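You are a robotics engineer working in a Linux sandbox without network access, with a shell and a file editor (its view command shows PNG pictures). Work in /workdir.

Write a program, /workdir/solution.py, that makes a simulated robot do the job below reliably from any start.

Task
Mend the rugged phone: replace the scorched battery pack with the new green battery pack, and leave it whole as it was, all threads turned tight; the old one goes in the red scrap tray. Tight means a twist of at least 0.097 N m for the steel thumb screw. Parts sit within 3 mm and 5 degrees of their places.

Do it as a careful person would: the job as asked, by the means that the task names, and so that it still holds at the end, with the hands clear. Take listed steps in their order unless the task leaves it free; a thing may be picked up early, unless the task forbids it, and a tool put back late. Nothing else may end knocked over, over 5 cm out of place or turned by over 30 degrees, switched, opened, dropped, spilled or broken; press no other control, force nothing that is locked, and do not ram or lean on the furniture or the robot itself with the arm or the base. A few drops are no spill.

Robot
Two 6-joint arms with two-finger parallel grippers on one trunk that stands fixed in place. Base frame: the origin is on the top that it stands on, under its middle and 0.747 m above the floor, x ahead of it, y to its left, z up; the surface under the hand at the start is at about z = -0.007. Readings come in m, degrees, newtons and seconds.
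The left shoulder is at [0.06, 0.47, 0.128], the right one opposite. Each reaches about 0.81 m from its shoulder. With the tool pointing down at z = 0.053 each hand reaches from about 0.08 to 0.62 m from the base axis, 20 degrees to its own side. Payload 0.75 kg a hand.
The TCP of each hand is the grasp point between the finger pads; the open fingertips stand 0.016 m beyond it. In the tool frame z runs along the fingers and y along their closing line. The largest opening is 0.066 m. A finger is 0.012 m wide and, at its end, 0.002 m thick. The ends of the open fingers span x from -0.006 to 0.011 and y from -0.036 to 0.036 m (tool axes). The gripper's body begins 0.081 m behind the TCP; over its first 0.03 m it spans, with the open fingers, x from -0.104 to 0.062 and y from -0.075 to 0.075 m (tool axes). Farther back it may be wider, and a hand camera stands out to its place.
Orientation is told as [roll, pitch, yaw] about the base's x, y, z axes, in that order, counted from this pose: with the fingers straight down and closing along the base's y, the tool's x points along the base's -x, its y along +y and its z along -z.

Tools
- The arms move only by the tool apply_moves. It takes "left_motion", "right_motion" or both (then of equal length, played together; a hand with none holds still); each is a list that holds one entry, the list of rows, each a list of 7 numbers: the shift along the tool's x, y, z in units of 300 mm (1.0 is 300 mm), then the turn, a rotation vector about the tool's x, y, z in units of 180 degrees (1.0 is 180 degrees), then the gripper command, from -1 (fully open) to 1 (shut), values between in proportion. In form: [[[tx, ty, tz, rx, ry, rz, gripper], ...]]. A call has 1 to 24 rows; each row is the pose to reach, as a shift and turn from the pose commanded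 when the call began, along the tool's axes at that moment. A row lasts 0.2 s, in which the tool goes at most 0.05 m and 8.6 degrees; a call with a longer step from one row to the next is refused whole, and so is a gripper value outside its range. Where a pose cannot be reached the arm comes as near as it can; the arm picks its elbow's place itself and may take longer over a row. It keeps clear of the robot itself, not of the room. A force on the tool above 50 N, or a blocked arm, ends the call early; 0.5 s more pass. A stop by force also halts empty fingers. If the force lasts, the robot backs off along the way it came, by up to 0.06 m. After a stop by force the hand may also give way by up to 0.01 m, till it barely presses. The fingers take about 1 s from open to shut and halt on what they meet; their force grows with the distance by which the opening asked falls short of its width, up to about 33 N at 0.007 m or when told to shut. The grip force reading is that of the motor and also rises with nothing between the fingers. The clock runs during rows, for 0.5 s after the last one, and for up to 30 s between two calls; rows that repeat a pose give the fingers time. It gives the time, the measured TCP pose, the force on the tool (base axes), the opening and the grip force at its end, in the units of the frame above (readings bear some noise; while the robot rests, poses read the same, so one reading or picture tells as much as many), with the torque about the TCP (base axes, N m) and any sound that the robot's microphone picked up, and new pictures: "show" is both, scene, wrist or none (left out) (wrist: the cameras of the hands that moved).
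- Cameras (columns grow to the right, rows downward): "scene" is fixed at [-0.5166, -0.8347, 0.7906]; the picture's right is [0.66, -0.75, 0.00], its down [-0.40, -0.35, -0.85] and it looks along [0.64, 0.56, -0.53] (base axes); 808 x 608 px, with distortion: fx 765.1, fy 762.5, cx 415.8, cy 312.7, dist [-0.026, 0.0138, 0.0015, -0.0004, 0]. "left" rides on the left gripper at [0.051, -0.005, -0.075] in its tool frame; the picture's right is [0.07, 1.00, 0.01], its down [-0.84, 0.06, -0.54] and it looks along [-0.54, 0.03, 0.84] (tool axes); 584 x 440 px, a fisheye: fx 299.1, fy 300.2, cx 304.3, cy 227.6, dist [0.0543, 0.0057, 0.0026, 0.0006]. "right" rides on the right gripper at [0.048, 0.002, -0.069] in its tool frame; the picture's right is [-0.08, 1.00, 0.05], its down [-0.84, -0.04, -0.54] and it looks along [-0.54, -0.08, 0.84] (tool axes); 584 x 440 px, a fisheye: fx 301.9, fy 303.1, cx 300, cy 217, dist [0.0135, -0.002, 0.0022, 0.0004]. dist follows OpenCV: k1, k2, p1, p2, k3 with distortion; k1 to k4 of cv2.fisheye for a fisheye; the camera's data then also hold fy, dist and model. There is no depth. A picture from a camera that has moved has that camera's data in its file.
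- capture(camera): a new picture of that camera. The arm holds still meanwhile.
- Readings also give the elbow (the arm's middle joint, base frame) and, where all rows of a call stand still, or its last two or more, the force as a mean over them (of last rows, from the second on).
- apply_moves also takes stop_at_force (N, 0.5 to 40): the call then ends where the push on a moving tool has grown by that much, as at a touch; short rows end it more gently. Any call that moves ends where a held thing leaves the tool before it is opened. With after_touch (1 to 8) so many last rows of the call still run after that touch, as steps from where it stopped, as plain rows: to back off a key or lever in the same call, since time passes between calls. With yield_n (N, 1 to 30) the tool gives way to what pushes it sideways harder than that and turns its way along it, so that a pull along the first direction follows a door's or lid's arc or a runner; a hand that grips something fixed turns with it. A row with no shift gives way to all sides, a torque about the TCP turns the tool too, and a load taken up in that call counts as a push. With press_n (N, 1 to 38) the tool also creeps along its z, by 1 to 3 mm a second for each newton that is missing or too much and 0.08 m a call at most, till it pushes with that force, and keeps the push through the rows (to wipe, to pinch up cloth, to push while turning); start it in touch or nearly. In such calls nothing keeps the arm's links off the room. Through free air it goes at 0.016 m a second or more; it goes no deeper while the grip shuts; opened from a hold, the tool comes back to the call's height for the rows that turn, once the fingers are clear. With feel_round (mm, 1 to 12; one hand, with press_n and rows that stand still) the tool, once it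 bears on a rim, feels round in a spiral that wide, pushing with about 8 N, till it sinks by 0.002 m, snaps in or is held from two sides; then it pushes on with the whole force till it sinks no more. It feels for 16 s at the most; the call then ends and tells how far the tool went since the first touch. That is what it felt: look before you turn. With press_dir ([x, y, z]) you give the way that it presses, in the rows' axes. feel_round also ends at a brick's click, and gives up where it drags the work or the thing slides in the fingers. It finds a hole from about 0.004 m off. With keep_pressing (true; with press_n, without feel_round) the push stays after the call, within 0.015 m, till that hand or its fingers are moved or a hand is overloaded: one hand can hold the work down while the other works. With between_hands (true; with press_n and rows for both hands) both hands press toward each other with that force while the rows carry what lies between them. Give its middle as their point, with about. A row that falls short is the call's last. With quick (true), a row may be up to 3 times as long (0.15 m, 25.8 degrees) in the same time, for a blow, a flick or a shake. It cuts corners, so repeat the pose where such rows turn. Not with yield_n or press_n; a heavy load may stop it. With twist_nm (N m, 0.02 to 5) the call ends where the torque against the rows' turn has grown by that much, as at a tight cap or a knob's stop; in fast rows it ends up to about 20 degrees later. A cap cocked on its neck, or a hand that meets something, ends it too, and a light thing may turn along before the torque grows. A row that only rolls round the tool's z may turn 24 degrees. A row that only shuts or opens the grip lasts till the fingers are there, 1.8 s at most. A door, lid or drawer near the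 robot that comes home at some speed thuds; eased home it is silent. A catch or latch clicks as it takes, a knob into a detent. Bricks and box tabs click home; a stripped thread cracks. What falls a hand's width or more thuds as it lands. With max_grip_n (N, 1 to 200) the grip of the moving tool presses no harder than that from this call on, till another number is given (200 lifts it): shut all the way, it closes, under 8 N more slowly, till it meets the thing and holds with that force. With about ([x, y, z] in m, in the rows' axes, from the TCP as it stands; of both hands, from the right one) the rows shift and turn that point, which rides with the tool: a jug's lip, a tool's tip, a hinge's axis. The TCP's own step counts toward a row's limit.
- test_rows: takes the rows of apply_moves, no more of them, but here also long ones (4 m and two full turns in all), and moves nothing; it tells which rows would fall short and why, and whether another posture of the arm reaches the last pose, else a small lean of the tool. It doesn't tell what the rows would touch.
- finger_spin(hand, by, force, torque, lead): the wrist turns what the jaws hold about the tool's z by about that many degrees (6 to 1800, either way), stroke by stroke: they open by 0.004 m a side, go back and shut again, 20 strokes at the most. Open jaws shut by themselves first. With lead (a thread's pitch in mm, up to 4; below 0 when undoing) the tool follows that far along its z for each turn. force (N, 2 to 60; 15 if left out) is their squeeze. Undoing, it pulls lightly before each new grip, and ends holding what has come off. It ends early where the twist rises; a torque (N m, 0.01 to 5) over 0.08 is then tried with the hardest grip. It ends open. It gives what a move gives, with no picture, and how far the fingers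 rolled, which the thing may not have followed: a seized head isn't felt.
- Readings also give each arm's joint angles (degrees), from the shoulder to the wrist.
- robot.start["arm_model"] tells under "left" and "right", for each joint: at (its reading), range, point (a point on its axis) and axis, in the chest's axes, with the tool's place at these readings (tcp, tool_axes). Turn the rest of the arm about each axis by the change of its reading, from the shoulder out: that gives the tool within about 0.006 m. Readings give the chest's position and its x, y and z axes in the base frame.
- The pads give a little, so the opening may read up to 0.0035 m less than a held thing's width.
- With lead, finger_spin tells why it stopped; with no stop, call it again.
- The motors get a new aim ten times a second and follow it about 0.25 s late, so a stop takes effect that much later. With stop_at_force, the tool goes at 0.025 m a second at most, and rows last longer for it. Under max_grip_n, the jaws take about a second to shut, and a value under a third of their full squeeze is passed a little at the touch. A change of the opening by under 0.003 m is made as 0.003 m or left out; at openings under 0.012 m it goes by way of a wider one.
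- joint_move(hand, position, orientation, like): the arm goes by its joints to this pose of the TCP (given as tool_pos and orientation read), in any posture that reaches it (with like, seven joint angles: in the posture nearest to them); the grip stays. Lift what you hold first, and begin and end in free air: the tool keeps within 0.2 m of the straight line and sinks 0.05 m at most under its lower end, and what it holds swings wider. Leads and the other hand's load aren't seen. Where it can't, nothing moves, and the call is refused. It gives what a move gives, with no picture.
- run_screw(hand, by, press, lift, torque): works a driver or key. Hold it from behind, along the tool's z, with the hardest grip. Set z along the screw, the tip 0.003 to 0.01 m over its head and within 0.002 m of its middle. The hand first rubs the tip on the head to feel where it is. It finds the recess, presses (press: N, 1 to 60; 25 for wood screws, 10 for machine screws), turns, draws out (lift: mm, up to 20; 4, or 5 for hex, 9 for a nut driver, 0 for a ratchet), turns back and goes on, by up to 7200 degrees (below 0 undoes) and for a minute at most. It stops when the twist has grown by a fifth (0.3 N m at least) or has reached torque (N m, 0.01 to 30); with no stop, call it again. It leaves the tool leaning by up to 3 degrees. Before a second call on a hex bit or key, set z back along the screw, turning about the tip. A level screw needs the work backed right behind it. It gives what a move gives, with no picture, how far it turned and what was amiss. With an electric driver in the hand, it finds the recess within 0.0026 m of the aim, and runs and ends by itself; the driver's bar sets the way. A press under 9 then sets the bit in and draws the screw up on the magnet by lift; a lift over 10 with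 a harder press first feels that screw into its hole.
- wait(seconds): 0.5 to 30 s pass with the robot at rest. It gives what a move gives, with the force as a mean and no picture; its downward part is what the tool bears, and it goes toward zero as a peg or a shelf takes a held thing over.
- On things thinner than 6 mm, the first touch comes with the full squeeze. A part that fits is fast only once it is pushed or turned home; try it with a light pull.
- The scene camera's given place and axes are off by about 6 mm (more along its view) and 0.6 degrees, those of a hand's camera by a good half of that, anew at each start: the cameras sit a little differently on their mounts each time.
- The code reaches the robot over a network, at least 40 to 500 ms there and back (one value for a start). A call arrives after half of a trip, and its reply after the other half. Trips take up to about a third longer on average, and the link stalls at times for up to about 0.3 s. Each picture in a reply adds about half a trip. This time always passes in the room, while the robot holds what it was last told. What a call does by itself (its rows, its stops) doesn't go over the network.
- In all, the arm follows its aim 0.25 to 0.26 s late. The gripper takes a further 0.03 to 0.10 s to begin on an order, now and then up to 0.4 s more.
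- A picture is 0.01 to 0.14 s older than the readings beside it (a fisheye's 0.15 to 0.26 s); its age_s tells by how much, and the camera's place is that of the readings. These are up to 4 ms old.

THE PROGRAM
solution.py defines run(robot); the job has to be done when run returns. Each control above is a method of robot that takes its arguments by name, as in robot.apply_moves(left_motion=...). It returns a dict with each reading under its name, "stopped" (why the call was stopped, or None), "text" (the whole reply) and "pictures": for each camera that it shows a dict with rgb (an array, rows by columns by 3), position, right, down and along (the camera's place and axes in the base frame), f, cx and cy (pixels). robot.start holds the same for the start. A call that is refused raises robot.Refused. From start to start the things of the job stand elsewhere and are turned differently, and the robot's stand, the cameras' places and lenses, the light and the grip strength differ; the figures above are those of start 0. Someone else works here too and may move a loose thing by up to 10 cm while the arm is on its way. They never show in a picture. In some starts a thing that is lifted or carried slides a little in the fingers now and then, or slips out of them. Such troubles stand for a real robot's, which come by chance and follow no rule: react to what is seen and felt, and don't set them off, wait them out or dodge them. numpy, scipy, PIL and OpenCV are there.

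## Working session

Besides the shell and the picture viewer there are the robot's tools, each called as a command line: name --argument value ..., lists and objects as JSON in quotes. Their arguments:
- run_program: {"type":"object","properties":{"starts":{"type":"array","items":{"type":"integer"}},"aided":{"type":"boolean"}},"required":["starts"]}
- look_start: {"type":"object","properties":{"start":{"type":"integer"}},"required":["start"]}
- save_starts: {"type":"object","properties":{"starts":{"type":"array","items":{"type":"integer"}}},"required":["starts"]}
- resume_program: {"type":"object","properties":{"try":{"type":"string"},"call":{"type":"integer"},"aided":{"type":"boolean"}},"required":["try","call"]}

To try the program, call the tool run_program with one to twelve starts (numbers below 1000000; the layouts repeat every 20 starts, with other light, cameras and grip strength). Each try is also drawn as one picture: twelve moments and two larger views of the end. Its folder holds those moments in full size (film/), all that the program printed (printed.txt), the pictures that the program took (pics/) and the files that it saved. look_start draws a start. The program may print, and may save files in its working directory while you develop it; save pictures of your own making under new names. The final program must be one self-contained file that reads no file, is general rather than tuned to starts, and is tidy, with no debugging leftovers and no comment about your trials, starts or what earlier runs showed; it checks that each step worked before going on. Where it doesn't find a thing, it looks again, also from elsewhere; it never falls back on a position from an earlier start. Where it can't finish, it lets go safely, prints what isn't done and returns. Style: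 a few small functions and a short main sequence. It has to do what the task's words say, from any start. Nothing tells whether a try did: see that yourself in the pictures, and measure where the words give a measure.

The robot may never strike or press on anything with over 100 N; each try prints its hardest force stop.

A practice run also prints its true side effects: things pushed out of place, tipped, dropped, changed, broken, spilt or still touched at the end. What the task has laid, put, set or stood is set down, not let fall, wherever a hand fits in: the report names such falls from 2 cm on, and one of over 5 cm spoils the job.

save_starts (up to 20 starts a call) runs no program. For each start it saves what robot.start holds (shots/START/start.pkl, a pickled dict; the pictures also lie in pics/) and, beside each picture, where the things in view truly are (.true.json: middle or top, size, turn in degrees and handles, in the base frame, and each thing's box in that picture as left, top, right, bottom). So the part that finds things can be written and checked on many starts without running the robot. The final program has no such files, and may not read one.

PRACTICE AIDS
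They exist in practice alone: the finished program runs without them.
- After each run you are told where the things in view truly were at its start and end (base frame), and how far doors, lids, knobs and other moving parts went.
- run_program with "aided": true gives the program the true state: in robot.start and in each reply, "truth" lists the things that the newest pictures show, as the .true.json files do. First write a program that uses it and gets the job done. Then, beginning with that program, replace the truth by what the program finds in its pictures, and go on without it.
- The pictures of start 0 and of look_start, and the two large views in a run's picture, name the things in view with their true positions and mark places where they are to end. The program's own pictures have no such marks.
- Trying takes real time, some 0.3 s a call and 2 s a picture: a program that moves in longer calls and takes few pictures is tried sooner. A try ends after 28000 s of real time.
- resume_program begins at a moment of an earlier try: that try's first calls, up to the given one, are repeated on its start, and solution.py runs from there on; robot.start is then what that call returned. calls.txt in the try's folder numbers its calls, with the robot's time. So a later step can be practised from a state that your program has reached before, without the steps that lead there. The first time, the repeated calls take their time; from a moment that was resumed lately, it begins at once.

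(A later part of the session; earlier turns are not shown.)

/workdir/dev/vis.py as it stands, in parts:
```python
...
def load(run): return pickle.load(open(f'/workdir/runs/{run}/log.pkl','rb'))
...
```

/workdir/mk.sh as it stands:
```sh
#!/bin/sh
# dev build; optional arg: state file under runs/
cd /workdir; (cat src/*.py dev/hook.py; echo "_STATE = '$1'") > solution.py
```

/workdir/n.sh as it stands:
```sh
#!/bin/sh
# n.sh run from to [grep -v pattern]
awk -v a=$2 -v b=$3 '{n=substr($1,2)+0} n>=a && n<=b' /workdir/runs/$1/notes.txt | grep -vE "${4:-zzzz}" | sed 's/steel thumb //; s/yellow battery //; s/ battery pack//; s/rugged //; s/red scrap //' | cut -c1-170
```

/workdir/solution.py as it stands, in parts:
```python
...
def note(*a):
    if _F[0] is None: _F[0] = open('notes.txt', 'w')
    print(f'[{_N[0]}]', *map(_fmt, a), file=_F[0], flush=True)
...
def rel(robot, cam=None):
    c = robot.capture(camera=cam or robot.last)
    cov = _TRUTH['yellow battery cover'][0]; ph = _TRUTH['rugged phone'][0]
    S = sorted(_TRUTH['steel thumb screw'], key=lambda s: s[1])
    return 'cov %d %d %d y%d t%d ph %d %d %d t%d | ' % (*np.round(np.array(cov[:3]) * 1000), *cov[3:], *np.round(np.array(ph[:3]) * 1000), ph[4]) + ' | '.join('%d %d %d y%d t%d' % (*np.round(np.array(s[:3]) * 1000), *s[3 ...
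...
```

```bash
cd /workdir; ./n.sh 031_start206 424 433 'see|TRUE lowered new'; ./n.sh 031_start209 596 625 'see|TRUE lowered new|hold'; cat > dev/x.py <<'E'


def _run(robot):
    _, log = pickle.load(open('/workdir/runs/031_start206/log.pkl', 'rb'))
    note(rel(robot))
    for n, kw, o in log[427:432]:
        if n == 'capture': continue
        r = getattr(robot, n)(**kw)
        note(r['right_tool_pos'], o['right_tool_pos'], r['right_contact_force'], rel(robot))
E
./mk.sh; cat dev/x.py >> solution.py
```

```text
[425] hold <0.3 -0.0 7.5|-0.3 -0.5 0.0>
[425] aim <0.6 -0.2 10.6|-0.4 -0.1 -0.2> 0.9146
[428] hold <0.2 0.0 7.6|-0.2 -0.3 0.1>
[428] aim <-0.2 0.6 12.1|-0.1 0.3 0.1> 0.9208
[429]   lower <0.4 -0.2 10.6|-0.2 0.0 0.1> [-0.1, 0.4, 2.3]
[430]   lower <0.1 0.2 5.3|-0.3 0.0 0.0> [0.0, 0.3, 0.6]
[431]   lower <0.9 -0.1 1.9|-0.3 -0.1 -0.0> [-0.5, 0.5, 2.4]
[432]   lower <0.4 -0.1 0.5|-0.3 -0.1 -0.0> [1.4, 2.3, 4.0]
[433] hold <0.2 -0.0 7.5|-0.3 -0.6 0.0>
[433] aim <0.8 -0.0 0.7|-0.6 0.1 -0.3> 0.6395
[433]    TRUE lowered cover [(0.299, -0.01, 0.028, -84.0, 0)]
[433]    TRUE lowered screw [(0.293, 0.046, 0.034, 24.0, 0), (0.28, -0.064, 0.042, -152.0, 90)]
[433]    TRUE lowered phone [(0.297, 0.003, 0.014, -84.0, 0)]
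[598] aim <0.5 -0.8 11.6|-0.4 -0.4 -0.1> 0.9813
[601] aim <-0.4 0.4 11.5|-0.3 -0.0 0.0> 0.9221
[602]   lower <1.4 0.6 8.3|0.6 -0.1 -0.1> [-0.6, 0.1, 2.0]
[603]   lower <1.5 0.6 8.2|0.6 -0.1 -0.1> [0.9, -0.1, 5.9]
[604]   lower <2.2 1.1 8.2|0.7 -0.3 0.0> [1.5, -0.8, 12.8]
[605] aim <-1.8 -1.9 8.5|0.2 -0.8 -0.3> 0.9325
[605]    TRUE lowered cover [(0.36, 0.058, 0.031, -83.0, 1)]
[605]    TRUE lowered screw [(0.354, 0.107, 0.033, 170.0, 1), (0.366, 0.009, 0.033, -176.0, 1)]
[609] lift 0.01028 [-0.54  0.27]
[611] aim <-1.3 -1.6 18.8|0.3 -0.2 -0.2> 0.9057
[615] aim <-0.8 -0.4 12.9|-1.0 -0.2 0.2> 0.9664
[618] aim <0.0 0.5 13.0|-0.5 -0.5 -0.2> 0.9611
[619]   lower <-1.2 -0.1 9.0|0.7 0.5 0.0> [0.5, -0.7, 2.5]
[620]   lower <0.0 -0.3 4.4|0.7 0.2 0.1> [0.9, -1.6, 2.4]
[621]   lower <0.9 0.1 1.3|0.7 0.1 0.1> [0.1, -0.5, 3.1]
[622]   lower <0.9 0.2 1.2|0.8 0.1 0.1> [-1.3, 2.5, 2.8]
[623]   lower <0.9 0.2 1.0|0.8 0.1 0.1> [0.7, -1.0, 5.3]
[624]   lower <0.9 0.3 1.0|0.8 -0.0 0.1> [1.9, -1.0, 9.6]
[625] aim <-1.0 -0.2 0.7|-0.5 -0.6 0.3> 0.5798
[625]    TRUE lowered cover [(0.359, 0.059, 0.023, -83.0, 1)]
[625]    TRUE lowered screw [(0.353, 0.109, 0.03, 171.0, 0), (0.398, -0.014, 0.027, -33.0, 180)]
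[625]    TRUE lowered phone [(0.357, 0.071, 0.011, -83.0, 0)]
```

```bash
cd /workdir && ls && cat dev/x.py && cat mk.sh && wc -l src/*.py
```

```text
dev
mk.sh
n.sh
old
pics
runs
shots
solution.py
src
start0
strip.py
sum.sh


def _run(robot):
    _, log = pickle.load(open('/workdir/runs/031_start206/log.pkl', 'rb'))
    note(rel(robot))
    for n, kw, o in log[427:432]:
        if n == 'capture': continue
        r = getattr(robot, n)(**kw)
        note(r['right_tool_pos'], o['right_tool_pos'], r['right_contact_force'], rel(robot))
#!/bin/sh
# dev build; optional arg: state file under runs/
cd /workdir; (cat src/*.py dev/hook.py; echo "_STATE = '$1'") > solution.py
   94 src/10_geometry.py
  162 src/20_view.py
  122 src/25_parts.py
  231 src/30_arm.py
  548 src/40_job.py
 1157 total
```

```bash
cd /workdir && cat src/10_geometry.py src/20_view.py src/25_parts.py
```

```text
"""Replace the battery pack of the rugged phone.

Poses are 4x4 matrices in the base frame, z up. A part's origin is the middle of its top face, x
along its length. The phone's origin is the middle of its bay, level with its back, x toward the
lenses. A hand's origin lies between its fingertips, x the way its camera looks.
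"""
import cv2
import numpy as np
from scipy.ndimage import gaussian_filter1d, map_coordinates
from scipy.optimize import least_squares
from scipy.spatial.transform import Rotation

MM = 0.001
DEG = np.pi / 180
inv = np.linalg.inv
norm = np.linalg.norm


class Trouble(Exception):
    """A step that could not be done."""


# ---------------------------------------------------------------- poses

def frame(rotation=np.eye(3), position=(0, 0, 0)):
    pose = np.eye(4)
    pose[:3, :3], pose[:3, 3] = rotation, position
    return pose


def motion(six):
    """The pose for a shift and a rotation vector."""
    return frame(Rotation.from_rotvec(six[3:]).as_matrix(), six[:3])


def six_of(pose):
    return np.r_[pose[:3, 3], Rotation.from_matrix(pose[:3, :3]).as_rotvec()]


def way_to(goal, pose):
    """The shift and turn, along the base's axes, that lead from a pose to a goal."""
    return np.r_[(goal - pose)[:3, 3], six_of(goal @ inv(pose))[3:]]


def level(x=0.0, y=0.0, z=0.0, yaw=0.0):
    cos, sin = np.cos(yaw), np.sin(yaw)
    return frame([[cos, -sin, 0], [sin, cos, 0], [0, 0, 1]], (x, y, z))


def above(pose, height):
    return level(z=height) @ pose


def yaw_of(pose):
    return np.arctan2(-pose[0, 1], pose[1, 1])


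def tilt_of(pose):
    return np.arccos(min(pose[2, 2], 1))


def flat(pose):
    return level(*pose[:3, 3], yaw_of(pose))


def wrap(angle):
    return (angle + np.pi) % (2 * np.pi) - np.pi


def carry(pose, points):
    return np.asarray(points) @ pose[:3, :3].T + pose[:3, 3]


def spread(shift, turn):
    """Six margins from millimetres and degrees."""
    return np.r_[np.broadcast_to(shift, 3) * MM, np.broadcast_to(turn, 3) * DEG]


def within(pose, other, margins):
    return bool(np.all(abs(six_of(inv(other) @ pose)) <= margins))


def grid(x0, x1, y0, y1, step):
    x, y = np.mgrid[x0:x1:step, y0:y1:step]
    return np.stack([x, y, 0 * x], -1)


def patch(radius, step, yaw):
    """A square grid round the origin, as distances along and across the direction yaw."""
    half = np.ceil(radius / step) * step
    points = grid(-half, half + step / 2, -half, half + step / 2, step)
    return abs(carry(level(yaw=-yaw), points)[..., :2])


# ---------------------------------------------------------------- pictures

class View:
    """A fisheye picture, the pose of its camera and the pixels that nothing near hides."""

    def __init__(self, picture, pose):
        self.lens, self.pose = picture, pose
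        self.rgb = balanced(picture["rgb"].astype(np.float32))
        self.clear = np.zeros(self.rgb.shape[:2], np.uint8)
        self.clear[4:-4, 4:-4] = 1

    def project(self, points):
        x, y, z = np.moveaxis(carry(inv(self.pose), points), -1, 0)
        lens, radius = self.lens, np.hypot(x, y) + 1e-12
        angle = np.arctan2(radius, z)
        gain = angle * np.polyval([*lens["dist"][3::-1], 1], np.minimum(angle, 1.3) ** 2) / radius
        return np.stack([lens["f"] * gain * x + lens["cx"], lens["fy"] * gain * y + lens["cy"]], -1)

    def at(self, image, points):
        """An image's values at points in space, and whether these are in sight."""
        pixels = self.project(points)
        return sample(image, pixels), sample(self.clear, pixels, 0) > 0

    def hide(self, corners):
        """Mask what lies behind the convex body with these corners."""
        share = np.linspace(0, 1, 9)[:, None, None, None]
        points = (share * corners[:, None] + (1 - share) * corners).reshape(-1, 3)
        outline = cv2.convexHull(self.project(points).astype(np.int32))
        cv2.fillConvexPoly(self.clear, outline, 0)
        cv2.polylines(self.clear, [outline], True, 0, 8)


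def sample(image, pixels, order=1):
    return map_coordinates(image, [pixels[..., 1], pixels[..., 0]], order=order, mode="nearest")


def balanced(rgb):
    """The picture without its colour cast: the pale table comes out grey."""
    pixels = cv2.resize(rgb, None, fx=0.25, fy=0.25, interpolation=cv2.INTER_AREA).reshape(-1, 3)
    low, high = pixels.min(1), pixels.max(1)
    pale = pixels[(low > 60) & (high < 250) & (high < 1.45 * low)]
    return rgb / np.median(pale / pale[:, 1:2], 0) if len(pale) else rgb


def brightness(rgb):
    return rgb.mean(-1)


def warmth(rgb):
    return rgb[..., 0] - rgb[..., 2]


def brownness(rgb):
    return 2 * np.minimum(warmth(rgb), 3.7 * rgb[..., 1] - 2 * rgb[..., 0])


def greenness(rgb):
    return rgb[..., 1] - rgb[..., 0]


def colour_map(rgb, colour):
    """How much each pixel is of the named colour, from 0 to 1."""
    rgb = cv2.GaussianBlur(rgb, (0, 0), 0.8) + 8
    red, blue = np.log(rgb[..., 0] / rgb[..., 1]), np.log(rgb[..., 2] / rgb[..., 1])
    shade = rgb.max(-1) / np.percentile(rgb.max(-1), 85)
    margins = {"yellow": (-blue - 0.2, 2 * red + 0.1, 0.2 - blue - 1.3 * red),
               "green": (-red - 0.12, -blue),
               "red": (red + 0.25 * blue - 0.26,),
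               "brown": (red - blue - 0.11, 2 * red - 0.05, blue + 0.6, 0.45 - red - 0.25 * blue, 0.9 - shade)}
    return np.clip(np.min(margins[colour], 0) / 0.2, 0, 1)


def edge(start, end, lower, step=2 * MM, trim=MM):
    """Rows of point, tangent and the way to where the image is lower, along a straight edge."""
    start, end = np.array(start, float), np.array(end, float)
    length = norm(end - start)
    tangent = (end - start) / length
    count = max(2, int((length - 2 * trim) / step) + 1)
    points = start + np.linspace(trim, length - trim, count)[:, None] * tangent
    return np.c_[points, np.tile([*tangent, *lower], (count, 1))]


def rectangle(x0, x1, y0, y1, z, sign=1, trim=MM):
    """The edges of a rectangle in which the image is higher (sign 1) or lower (-1) than around."""
    return np.vstack([edge((x0, y0, z), (x1, y0, z), (0, -sign, 0), trim=trim),
                      edge((x0, y1, z), (x1, y1, z), (0, sign, 0), trim=trim),
                      edge((x0, y0, z), (x0, y1, z), (-sign, 0, 0), trim=trim),
                      edge((x1, y0, z), (x1, y1, z), (sign, 0, 0), trim=trim)])


def circle(x, radius):
    angle = np.arange(0, 360, 15) * DEG
    outward = np.c_[np.cos(angle), np.sin(angle), 0 * angle]
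    return np.c_[radius * outward + [x, 0, 0], np.cross([0, 0, 1], outward), outward]


def find_edges(view, image, pose, edges, reach):
    """The steepest fall of the image across each edge point: pixels, normals, found, in sight."""
    at = view.project(carry(pose, edges[:, :3]))
    along = view.project(carry(pose, edges[:, :3] + 1e-4 * edges[:, 3:6])) - at
    lower = view.project(carry(pose, edges[:, :3] + 1e-4 * edges[:, 6:])) - at
    normal = along[:, ::-1] * [-1, 1] / norm(along, axis=1)[:, None]
    normal *= np.sign(np.sum(normal * lower, 1))[:, None]
    steps = np.arange(-reach - 2, reach + 2.01, 0.5)
    pixels = at[:, None] + steps[:, None] * normal[:, None]
    fall = -2 * gaussian_filter1d(sample(image, pixels), 1.6, axis=1, order=1)
    row = np.arange(len(edges))
    peak = np.argmax((fall * np.exp(-0.5 * (steps / reach) ** 2))[:, 4:-4], 1) + 4
    peak += np.argmax([fall[row, peak + d] for d in range(-2, 3)], 0) - 2
    before, top, after = (fall[row, peak + d] for d in (-1, 0, 1))
    nudge = 0.25 * np.clip((before - after) / (before - 2 * top + after - 1e-9), -2, 2)
    hit = at + (steps[peak] + nudge)[:, None] * normal
    seen = sample(view.clear, at, 0) > 0
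    found = seen & (top > 3) & (top >= np.maximum(before, after)) & (sample(view.clear, hit, 0) > 0)
    return hit, normal, found, seen


def fit_edges(sets, guess, doubt, slack=3.5 * MM):
    """The pose that lays (view, image, edges) sets on their pictures, and the share that fits."""
    six, first = np.zeros(6), sets[0][0]
    pixels = slack * first.lens["f"] / norm((guess - first.pose)[:3, 3])
    for reach in np.maximum(np.round(pixels * np.array([1, 0.7, 0.4, 0.2, 0])), 2):
        finds = [find_edges(view, image, guess @ motion(six), edges, reach)
                 for view, image, edges in sets]

        def misfit(six):
            pose = guess @ motion(six)
            return np.concatenate([
                np.sum((view.project(carry(pose, edges[:, :3])) - hit) * normal, 1)[found]
                for (view, _, edges), (hit, normal, found, _) in zip(sets, finds)])

        slope = np.array([misfit(six + d) - misfit(six - d) for d in np.eye(6) * 1e-5]).T / 2e-5
        for _ in range(8):
            miss = misfit(six)
            weight = 1 / (1 + (4 * miss / reach) ** 2)
            six = six - np.linalg.solve(slope.T * weight @ slope + np.diag(doubt ** -2.0),
                                        slope.T @ (weight * miss) + six / doubt ** 2)
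    seen = sum(find[3].sum() for find in finds)
    return guess @ motion(six), np.sum(abs(misfit(six)) < 1) / max(seen, 30)


def learn_edges(view, image, pose, points):
    """The edges that an image shows on a grid of points, to know that place again."""
    plan, seen = view.at(cv2.GaussianBlur(image, (0, 0), 1.2), carry(pose, points))
    slope_x, slope_y = np.gradient(plan)
    ridges = cv2.Canny(np.int16(slope_y * 100), np.int16(slope_x * 100), 200, 300, L2gradient=True)
    keep = (ridges > 0) & (cv2.erode(np.uint8(seen), np.ones((7, 7))) > 0)
    lower = -np.stack([slope_x, slope_y, 0 * plan], -1)[keep]
    lower /= norm(lower, axis=1)[:, None]
    return np.c_[points[keep], np.cross([0, 0, 1], lower), lower][::3]


def bare_table(view, points):
    """Which points of the table show as light and free of any outline."""
    tone = cv2.GaussianBlur(np.log(view.rgb + 25), (0, 0), 1.5)
    slope = np.hypot(*np.gradient(tone, axis=(0, 1))).max(-1)
    light = brightness(view.rgb)
    busy = (slope > 0.04) | (light < 0.4 * np.percentile(light, 75))
    busy, seen = view.at(cv2.dilate(np.float32(busy), None), points)
    return seen & (busy == 0)


# ---------------------------------------------------------------- parts

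SCREW_X = 0.053
PHONE_EDGES = np.vstack(
    [circle(end * SCREW_X, 0.0042) for end in (1, -1)]
    + [rectangle(x0, x1, y - 0.0036, y + 0.0036, -0.0005)
       for x0, x1 in ((-0.0718, -0.0536), (0.0779, 0.0951)) for y in (0.0362, -0.0362)]
    + [edge((-0.035, side * 0.0406, -0.0024), (0.058, side * 0.0406, -0.0024), (0, side, 0), 4 * MM)
       for side in (1, -1)])


class Part:
    """A box-shaped thing: its look, where it was last seen and how it is held and fitted.

    Lengths are given in mm: bite is how far the fingertips reach below its top, proud how far it
    stands above the phone's back when fitted, entry how far above that it first meets its seat.
    """

    def __init__(self, name, size, colour, contrast=None, stripes=(), bite=0, proud=0, entry=0):
        self.name, self.colour, self.contrast = name, colour, contrast
        self.nominal, self.stripes = np.array(size) * MM, np.array(stripes) * MM
        self.bite, self.proud, self.entry = bite * MM, proud * MM, entry * MM
        self.scale, self.pose = 1.0, None
        self.farthest = 0.48  # how far ahead it may lie

    @property
    def size(self):
        return self.nominal * self.scale

    def corners(self, pose):
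        signs = [(x, y, z) for x in (-0.5, 0.5) for y in (-0.5, 0.5) for z in (0, -1)]
        return carry(pose, signs * self.size)

    def seat(self, phone):
        return phone @ level(z=self.proud * self.scale)

    def grasp(self, pose, turn):
        return pose @ level(z=-self.bite, yaw=turn)

    def edges(self, view, pose):
        """The edges of the top face, and its stripes. A striped part does without those that face the view."""
        x, y = self.nominal[:2] / 2
        outline = rectangle(-x, x, -y, y, 0, trim=3 * MM)
        if len(self.stripes):
            eye = carry(inv(pose), view.pose[:3, 3]) / self.scale
            outline = outline[np.sum((eye - outline[:, :3]) * outline[:, 6:], 1) < 0]
        stripes = [rectangle(x - 0.00195, x + 0.00195, -0.022, 0.022, 0, -1) for x in self.stripes]
        return scaled(np.vstack([outline, *stripes]), self.scale)

    def measure(self, view, guess, slack):
        """The part's exact pose near a guess, and the share of its edges that are there."""
        return fit_edges([(view, self.contrast(view.rgb), self.edges(view, guess))], guess, spread(10, 3), slack)

    def template(self, yaw, step):
        offsets = patch(norm(self.size[:2] / 2 + 0.01), step, yaw)
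        outside = np.max(offsets - self.size[:2] / 2, -1)
        face = np.clip(0.5 - outside / (2 * step), 0, 1)
        for x in self.stripes * self.scale:
            face[np.all(abs(offsets - [x, 0]) < [0.002, 0.022], -1)] = 0
        rest = (outside < 0.01) - face
        return np.float32(face / face.sum() - rest / rest.sum())

    def spot(self, view, guess, radius, step=1.5 * MM):
        """The level pose round a guess where colour and shape match best, and how well (up to 1)."""
        x, y, z = guess[:3, 3]
        x0, x1 = np.clip([x - radius, x + radius], -0.02, self.farthest)
        y0, y1 = np.clip([y - radius, y + radius], -0.58, 0.45)
        points = grid(x0, x1 + step, y0, y1 + step, step) + [0, 0, z]
        colour, seen = view.at(colour_map(view.rgb, self.colour), points)
        plan = np.float32(np.where(seen, colour, 0.1))
        yaws = yaw_of(guess) + np.arange(-88, 90, 4) * DEG
        scores = np.array([cv2.filter2D(plan, -1, self.template(yaw, step), borderType=cv2.BORDER_CONSTANT)
                           for yaw in yaws])
        best, row, column = np.unravel_index(scores.argmax(), scores.shape)
        return level(*points[row, column], yaws[best]), scores.max()

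    def see(self, view, guess, radius=0.13, least=0.25):
        """Look for the part round a guess; True, with its pose noted, if it is there."""
        pose, score = self.spot(view, guess, radius)
        share, slack = 1, 3.5 * MM if len(self.stripes) else 6 * MM
        if self.contrast and score > least:
            fits = [self.measure(view, guess, MM), self.measure(view, guess, slack)]
            fits += [self.measure(view, pose @ level(x), slack) for x in (0, 0.009, -0.009)]
            best = max(share for _, share in fits)
            pose, share = next(fit for fit in fits if fit[1] > best - 0.03)
        note("see", self.name, pose, "score", score, "share", share)
        found = score > least and share > 0.6
        if found:
            self.pose = pose
        return found


def scaled(edges, scale):
    return np.c_[edges[:, :3] * scale, edges[:, 3:]]


def find_head(view, hole, scale, step=0.4 * MM):
    """Where a screw's head shows on the cover, as a shift from its hole."""
    points = grid(-0.03, 0.03, -0.03, 0.03, step)
    plan, _ = view.at(warmth(view.rgb) / (view.rgb[..., 0] + 15), carry(above(hole, 0.011 * scale), points))
    yellow = np.clip(plan / np.percentile(plan, 70), 0, 1)
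    radius = norm(patch(0.012, step, 0), axis=-1) / scale
    head, rim = radius < 0.008, abs(radius - 0.00925) < 0.00125
    scores = cv2.filter2D(yellow, -1, rim / rim.sum() - head / head.sum())
    note("head", points.reshape(-1, 3)[scores.argmax()] / MM, scores.max())
    if scores.max() < 0.3:
        raise Trouble("a screw is not in the cover")
    return points.reshape(-1, 3)[scores.argmax()]


def label_forward(view, pose, scale):
    """A pack's pose turned so that x points to the end where its label's lines begin."""
    lines = grid(0.004, 0.030, -0.017, -0.006, 0.5 * MM) * scale

    def ink(pose):
        begun, blank = (view.at(view.rgb[..., 0], carry(pose, lines * [end, 1, 1]))[0] for end in (1, -1))
        return abs(np.diff(begun)).mean() - abs(np.diff(blank)).mean()

    note("ink", ink(pose), ink(pose @ level(yaw=np.pi)))
    return max(pose, pose @ level(yaw=np.pi), key=ink)
```

```bash
cd /workdir && cat src/30_arm.py dev/hook.py
```

```text
# ---------------------------------------------------------------- arms

JOINTS = [0, 1, 3, 4, 5, 6]
FRICTION = np.array([0.24, 0.68, 0.38, 0.03, 0.03, 0.22]) * DEG  # how far a joint trails its aim
HAND = frame(np.diag([-1.0, 1.0, -1.0]), (0, 0, 0.0163))  # the hand's frame in the tool's
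WIDE = 0.066
REACH = 0.575
FINGER_HULLS = MM * np.array([
    [(0.5, 0, 0), (-10, 0, 0), (-10, 2.4, 1), (0.5, 2.4, 1),
     (29, 8, 78), (29, 36, 78), (-24, 7, 74), (-24, 35, 74)],
    [(x, y, z) for x in (-10, -31) for y in (6, 45) for z in (58, 80)]])


def finger_edges(gap):
    """The outline of both fingers in the hand's frame, as its camera sees it."""
    one = np.vstack([edge((0.46, 0.1, 0.03), (22.72, 6.28, 61.3), (-1, 1, 0), 2, 2.5),
                     edge((0.46, 0.1, 0.03), (-9.8, 0.16, 0.05), (0, 1, 1), 0.7, 1.8),
                     edge((-9.85, 2.36, 2.3), (-16.89, 18.65, 38.3), (1, -1, 0), 2, 1)])
    one[:, :3] = one[:, :3] * MM + [0, gap / 2, 0]
    return np.vstack([one, one * ([1, -1, 1] * 3)])


class Arm:
    """One arm with its gripper and camera. Poses are corrected for the joints' zero errors."""

    def __init__(self, robot, side, readings):
        self.robot, self.side, self.readings = robot, side, readings
        self.sign = 1 if side == "left" else -1
        model, camera = readings["arm_model"][side], readings["pictures"][side]
        self.chest = frame(np.array(readings["chest axes"]).T, readings["chest position"])
        self.home = np.radians(model["at"])[JOINTS]
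        self.points = np.array(model["point"])[JOINTS]
        self.shoulder = carry(self.chest, self.points[0])[:2]
        axes = np.array(model["axis"])[JOINTS]
        self.axes = axes / norm(axes, axis=1)[:, None]
        self.hand = motion(six_of(frame(np.array(model["tool_axes"]).T, model["tcp"]))) @ HAND
        camera_axes = np.array([camera["right"], camera["down"], camera["along"]]).T
        self.eye = inv(self.read_pose()) @ motion(six_of(frame(camera_axes, camera["position"])))
        self.zero, self.lead = np.zeros(6), np.zeros(6)
        self.opening, self.held_up = WIDE, False
        self.rest = level(0.25, 0.36 * self.sign, 0.19, -90 * DEG * self.sign)
        self.load = self.hold = None  # the part in the fingers, and its pose in the hand's frame
        self.source = None  # where that part was taken from

    def read(self, name):
        return self.readings[f"{self.side}_{name}"]

    def read_pose(self):
        turn = Rotation.from_euler("xyz", self.read("orientation"), degrees=True).as_matrix()
        return frame(turn, self.read("tool_pos")) @ frame(HAND[:3, :3]) @ HAND

    def chain(self, joints):
        """The hand's pose and Jacobian at these joint angles."""
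        pose, axes, points = self.chest, [], []
        turns = Rotation.from_rotvec(self.axes * (joints - self.home)[:, None]).as_matrix()
        for turn, axis, point in zip(turns, self.axes, self.points):
            axes.append(pose[:3, :3] @ axis)
            points.append(carry(pose, point))
            pose = pose @ frame(turn, point - turn @ point)
        pose = pose @ self.hand
        return pose, np.c_[np.cross(axes, pose[:3, 3] - points), axes].T

    def solve(self, pose, joints):
        """Joint angles for a pose, found from nearby ones; None where it is out of reach."""
        for _ in range(30):
            now, jacobian = self.chain(joints)
            miss = way_to(pose, now)
            if norm(miss) < 1e-5:
                return joints
            step = np.linalg.lstsq(jacobian, miss, rcond=1e-4)[0]
            joints = joints + step / max(1, abs(step).max() / 0.3)
        return None

    def joints(self):
        read = np.radians(self.read("joint angles"))[JOINTS]
        finer = self.solve(self.read_pose(), read)
        return read if finer is None else finer

    def pose(self):
        return self.chain(self.joints() + self.zero)[0]

    def distance(self, pose):
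        return norm(pose[:2, 3] - self.shoulder)

    def bearing(self, pose):
        return np.arctan2(*(pose[:2, 3] - self.shoulder)[::-1])

    def swivel(self, pose):
        """How far the hand is turned from the line of the arm."""
        return wrap(yaw_of(pose) - self.bearing(pose))

    def drawn_in(self, pose):
        """The pose, moved toward the shoulder as far as is needed to reach it."""
        reach = np.sqrt((REACH + 0.02) ** 2 - (pose[2, 3] + 0.09) ** 2)
        share = min(0, reach / self.distance(pose) - 1)
        return level(*(pose[:2, 3] - self.shoulder) * share) @ pose

    def play(self, moves, **options):
        """Play moves of the hand from its commanded pose; any stop but by twist is trouble."""
        grip = float(np.clip(1 - 2 * self.opening / WIDE, -1, 1))
        units = [0.3] * 3 + [np.pi] * 3
        rows = [(six_of(HAND @ move @ inv(HAND)) / units).tolist() + [grip] for move in moves]
        reply = self.robot.apply_moves(**{self.side + "_motion": [rows]}, **options)
        self.readings.update(reply)
        if reply["stopped"]:
            self.lead = np.zeros(6)
            if "torque grew" not in reply["stopped"]:
                raise Trouble(reply["stopped"])
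        return bool(reply["stopped"])

    def steer(self, path, touching=False):
        """Follow joint angles, with each moving joint's aim set ahead of it by its friction.

        What is left of the way is put down to sag, unless the hand may be touching and was held up.
        """
        joints, start = self.joints(), self.read_pose()
        aimed = inv(self.chain(joints + self.lead)[0])
        speeds = np.diff([joints, *path], axis=0) * len(path)
        leads = FRICTION * np.clip(speeds / (0.12 * DEG), -1, 1)
        moves = [aimed @ self.chain(step + lead)[0] for step, lead in zip(path, leads)]
        self.play(moves + moves[-1:])
        self.lead = path[-1] + leads[-1] - self.joints()
        come, asked = ((pose - start)[2, 3] for pose in (self.read_pose(), self.chain(path[-1])[0]))
        self.held_up = touching and abs(come) < 0.6 * abs(asked)
        if not self.held_up:
            moved = abs(self.joints() - joints) > 0.3 * DEG
            self.lead = np.where(moved, leads[-1], np.clip(self.lead, -FRICTION, FRICTION))

    def glide(self, goal, pace=0.03, touching=False):
        """One straight move of the hand, turning the way that the wrist allows."""
        start = self.pose()
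        shift = goal[:3, 3] - start[:3, 3]
        turn = self.swivel(goal) + self.bearing(goal) - self.swivel(start) - self.bearing(start)
        lean = six_of(inv(level(yaw=turn) @ start) @ goal) * [0, 0, 0, 1, 1, 1]
        count = int(max(norm(shift) / pace, (abs(turn) + 2 * norm(lean)) / (6 * DEG))) + 1
        path = [self.joints() + self.zero]
        for share in np.arange(1, count + 1) / count:
            place = level(*start[:3, 3] + shift * share, turn * share)
            path.append(self.solve(place @ frame(start[:3, :3]) @ motion(lean * share), path[-1]))
            if path[-1] is None:
                raise Trouble(f"the {self.side} hand does not reach {goal[:3, 3].round(3)}")
        for piece in np.array_split(path[1:] - self.zero, count // 22 + 1):
            self.steer(piece, touching)

    def travel(self, goal, height):
        """Go to a pose, crossing over no lower than the given height."""
        here = self.pose()
        if norm((goal - here)[:2, 3]) > 0.01 or abs(self.swivel(goal) - self.swivel(here)) > 10 * DEG:
            if here[2, 3] < height - 4 * MM:
                self.glide(above(here, height - here[2, 3]), pace=0.008)
            if goal[2, 3] < height - 4 * MM:
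                self.glide(above(goal, height - goal[2, 3]), pace=0.02)
        self.glide(goal, pace=0.01 if goal[2, 3] < height else 0.025)

    def nudge(self, goal, rise=0.0, touching=False):
        """A small move: up or down with the whole arm, over the goal with the wrist, which sticks least."""
        pose, jacobian = self.chain(self.joints() + self.zero)
        step = np.linalg.solve(jacobian, [0, 0, rise, 0, 0, 0])
        step[3:] += np.linalg.solve(jacobian[[0, 1, 5], 3:], way_to(goal, pose)[[0, 1, 5]])
        self.steer([self.joints() + step / 2, self.joints() + step], touching)

    def settle(self, goal, across=0.6 * MM, tries=8):
        """Correct the pose till it reads as the goal."""
        for _ in range(tries):
            miss = way_to(goal, self.pose())
            if norm(miss[:2]) > 3 * MM or abs(miss[2]) > 5 * MM or norm(miss[3:5]) > DEG:
                self.glide(goal, pace=0.008)
            elif abs(miss[2]) > 1.3 * MM:
                self.nudge(goal, miss[2])
            elif norm(miss[:2]) > across or abs(miss[5]) > across / 0.05:
                self.nudge(goal)
            else:
                return

    def lower(self, goal, extra=0.0):
        """Go down in short steps to extra below the goal, or till something bears; the height left."""
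        left = aim = (self.pose() - goal)[2, 3]
        while left + extra > 0.8 * MM:
            aim -= np.clip(left + extra, 1.5 * MM, 4.5 * MM)
            self.nudge(goal, aim - left, touching=True)
            left = (self.pose() - goal)[2, 3]
            note("  lower", inv(goal) @ self.pose(), self.read("contact_force"))
            if not self.held_up:
                aim = left
            elif left - aim > 7 * MM or self.read("contact_force")[2] > 7:
                break
        return left

    def roll(self, angle, pace=13 * DEG, **options):
        """Turn the hand about its own axis, anticlockwise from above; True if the twist stopped it."""
        count = int(abs(angle) / pace) + 1
        return self.play([level(yaw=angle * min(1, n / count)) for n in range(1, count + 2)], **options)

    def jaws(self, opening):
        self.opening = min(opening, WIDE)
        self.play([np.eye(4)] * 2)
        return self.read("finger_gap")

    def picture(self):
        return self.robot.capture(camera=self.side)["pictures"][self.side]

    def look(self):
        hand = self.pose()
        view = View(self.picture(), hand @ self.eye)
        for hull in FINGER_HULLS + [0, self.read("finger_gap") / 2, 0]:
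            for side in (1, -1):
                view.hide(carry(hand, hull * [1, side, 1]))
        keep(view)
        return view

    def find_own_fingers(self):
        """Correct the camera's place on the hand by where it sees the fingers; True if it did."""
        sets = []
        for opening in (0.03, WIDE):
            gap = self.jaws(opening)
            view = View(self.picture(), self.eye)
            sets.append((view, np.minimum(view.rgb.max(2), 150), finger_edges(gap)))
        shifts = np.mgrid[-8:8.1, -8:8.1, -18:18.1:2].reshape(3, -1).T * MM @ self.eye[:3, :3].T
        contrast = 0
        for view, image, edges in sets:
            image = cv2.GaussianBlur(np.minimum(image, 110), (0, 0), 1.5)
            for side in (1, -1):
                points = shifts[:, None] + edges[::2, :3] - side * MM * edges[::2, 6:]
                contrast = contrast + side * sample(image, view.project(points), 0).sum(1)
        hand, share = fit_edges(sets, level(*shifts[np.argmax(contrast)]), spread(5, 0.15), 2 * MM)
        note("fingers", self.side, hand, share)
        if share > 0.7:
            self.eye = inv(hand) @ self.eye
        return share > 0.7




import pickle, os, traceback
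np.set_printoptions(precision=2, suppress=True, linewidth=200)
_N = [0]; _F = [None]; _KEEP = []; _TRUTH = {}; _SHOWN = {}; _T = [0]
def _fmt(a):
    if isinstance(a, np.ndarray) and a.shape == (4, 4):
        return '<%.1f %.1f %.1f|%.1f %.1f %.1f>' % (*a[:3, 3] * 1000, *Rotation.from_matrix(a[:3, :3]).as_euler('xyz', degrees=True))
    if isinstance(a, (float, np.floating)): return '%.4g' % a
    return str(a)
def note(*a):
    if _F[0] is None: _F[0] = open('notes.txt', 'w')
    print(f'[{_N[0]}]', *map(_fmt, a), file=_F[0], flush=True)
def keep(v):
    if isinstance(v, View): _KEEP.append((_N[0], {k: (cv2.imencode('.png', x)[1] if k == 'rgb' else x) for k, x in v.lens.items()}, v.pose, np.packbits(v.clear)))
    else: cv2.imwrite(f'bare{_N[0]}.png', np.uint8(v)[::-1, ::-1] * 255)
def truth(tag):
    if not _TRUTH: return
    if tag in ('picked', 'released', 'left screw', 'trouble', 'end'): _R[0].capture(camera=_R[0].last)
    for n, t in _TRUTH.items():
        if _SHOWN.get(n) != t: note('   TRUE', tag, n, t); _SHOWN[n] = t
_R = [None]; _LOG = []
class Spy:
    def __init__(s, r):
        s._r = r; s.start = r.start; s.Refused = r.Refused; _R[0] = s; s.last = 'right'
    def __getattr__(s, n):
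        def f(**kw):
            o = getattr(s._r, n)(**kw); _N[0] += 1
            if 'left_motion' in kw: s.last = 'left'
            if 'right_motion' in kw: s.last = 'right'
            _LOG.append((n, kw, {k: v for k, v in o.items() if k not in ('pictures', 'truth', 'text')}))
            new = {}
            for t in o.get('truth') or []:
                if 'centre' in t and any(k in t['name'] for k in ('pack', 'cover', 'screw', 'tray', 'rugged')): new.setdefault(t['name'], []).append((*t['centre'], t['yaw'], t['tilt']))
            _TRUTH.update(new)
            if n != 'capture':
                ex = [l for l in o['text'].split('\n') if not l.startswith(('left_', 'right_', 'chest', 'time')) and 'joints allow' not in l and 'torque grew' not in l and 'stops so far' not in l]
                F = max(norm(o[h + '_contact_force']) for h in ('left', 'right'))
                if ex or F > 22: note('TEXT', ex, 'F', F)
            return o
        return f
def checkpoint(bench, undone):
    note('=== next', undone[:1], 't', bench.left.readings['time'])
    parts = {k: {a: b for a, b in vars(v).items() if a in ('pose', 'scale')} for k, v in vars(bench).items() if isinstance(v, Part)}
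    rest = {k: v for k, v in vars(bench).items() if not isinstance(v, (Part, Arm)) and k not in ('arms', 'troubles')}
    arms = [{k: v for k, v in vars(a).items() if k not in ('robot', 'readings', 'load')} for a in bench.arms]
    pickle.dump((parts, rest, arms, list(undone), _N[0]), open(f'state{_N[0]}.pkl', 'wb'))
def resume(robot, bench, undone):
    if not _STATE: return bench, undone
    parts, rest, arms, undone, _N[0] = pickle.load(open('/workdir/runs/' + _STATE, 'rb'))
    vars(bench).update(rest)
    for k, v in parts.items(): vars(getattr(bench, k)).update(v)
    for a, v in zip(bench.arms, arms): vars(a).update(v)
    return bench, undone
_run = run
def run(robot):
    spy = Spy(robot)
    if _STATE: spy.start = {**pickle.load(open('/workdir/shots/0/start.pkl', 'rb')), **{k: v for k, v in robot.wait(seconds=0.5).items() if k != 'pictures'}}
    try: _run(spy); truth('end')
    except Exception: note('CRASH', traceback.format_exc()); raise
    finally: pickle.dump(_KEEP, open('views.pkl', 'wb')); pickle.dump(({**spy.start, 'truth': None}, _LOG), open('log.pkl', 'wb'))
def rel(robot, cam=None):
    c = robot.capture(camera=cam or robot.last)
    cov = _TRUTH['yellow battery cover'][0]; ph = _TRUTH['rugged phone'][0]
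    S = sorted(_TRUTH['steel thumb screw'], key=lambda s: s[1])
    return 'cov %d %d %d y%d t%d ph %d %d %d t%d | ' % (*np.round(np.array(cov[:3]) * 1000), *cov[3:], *np.round(np.array(ph[:3]) * 1000), ph[4]) + ' | '.join('%d %d %d y%d t%d' % (*np.round(np.array(s[:3]) * 1000), *s[3:]) for s in S)
```

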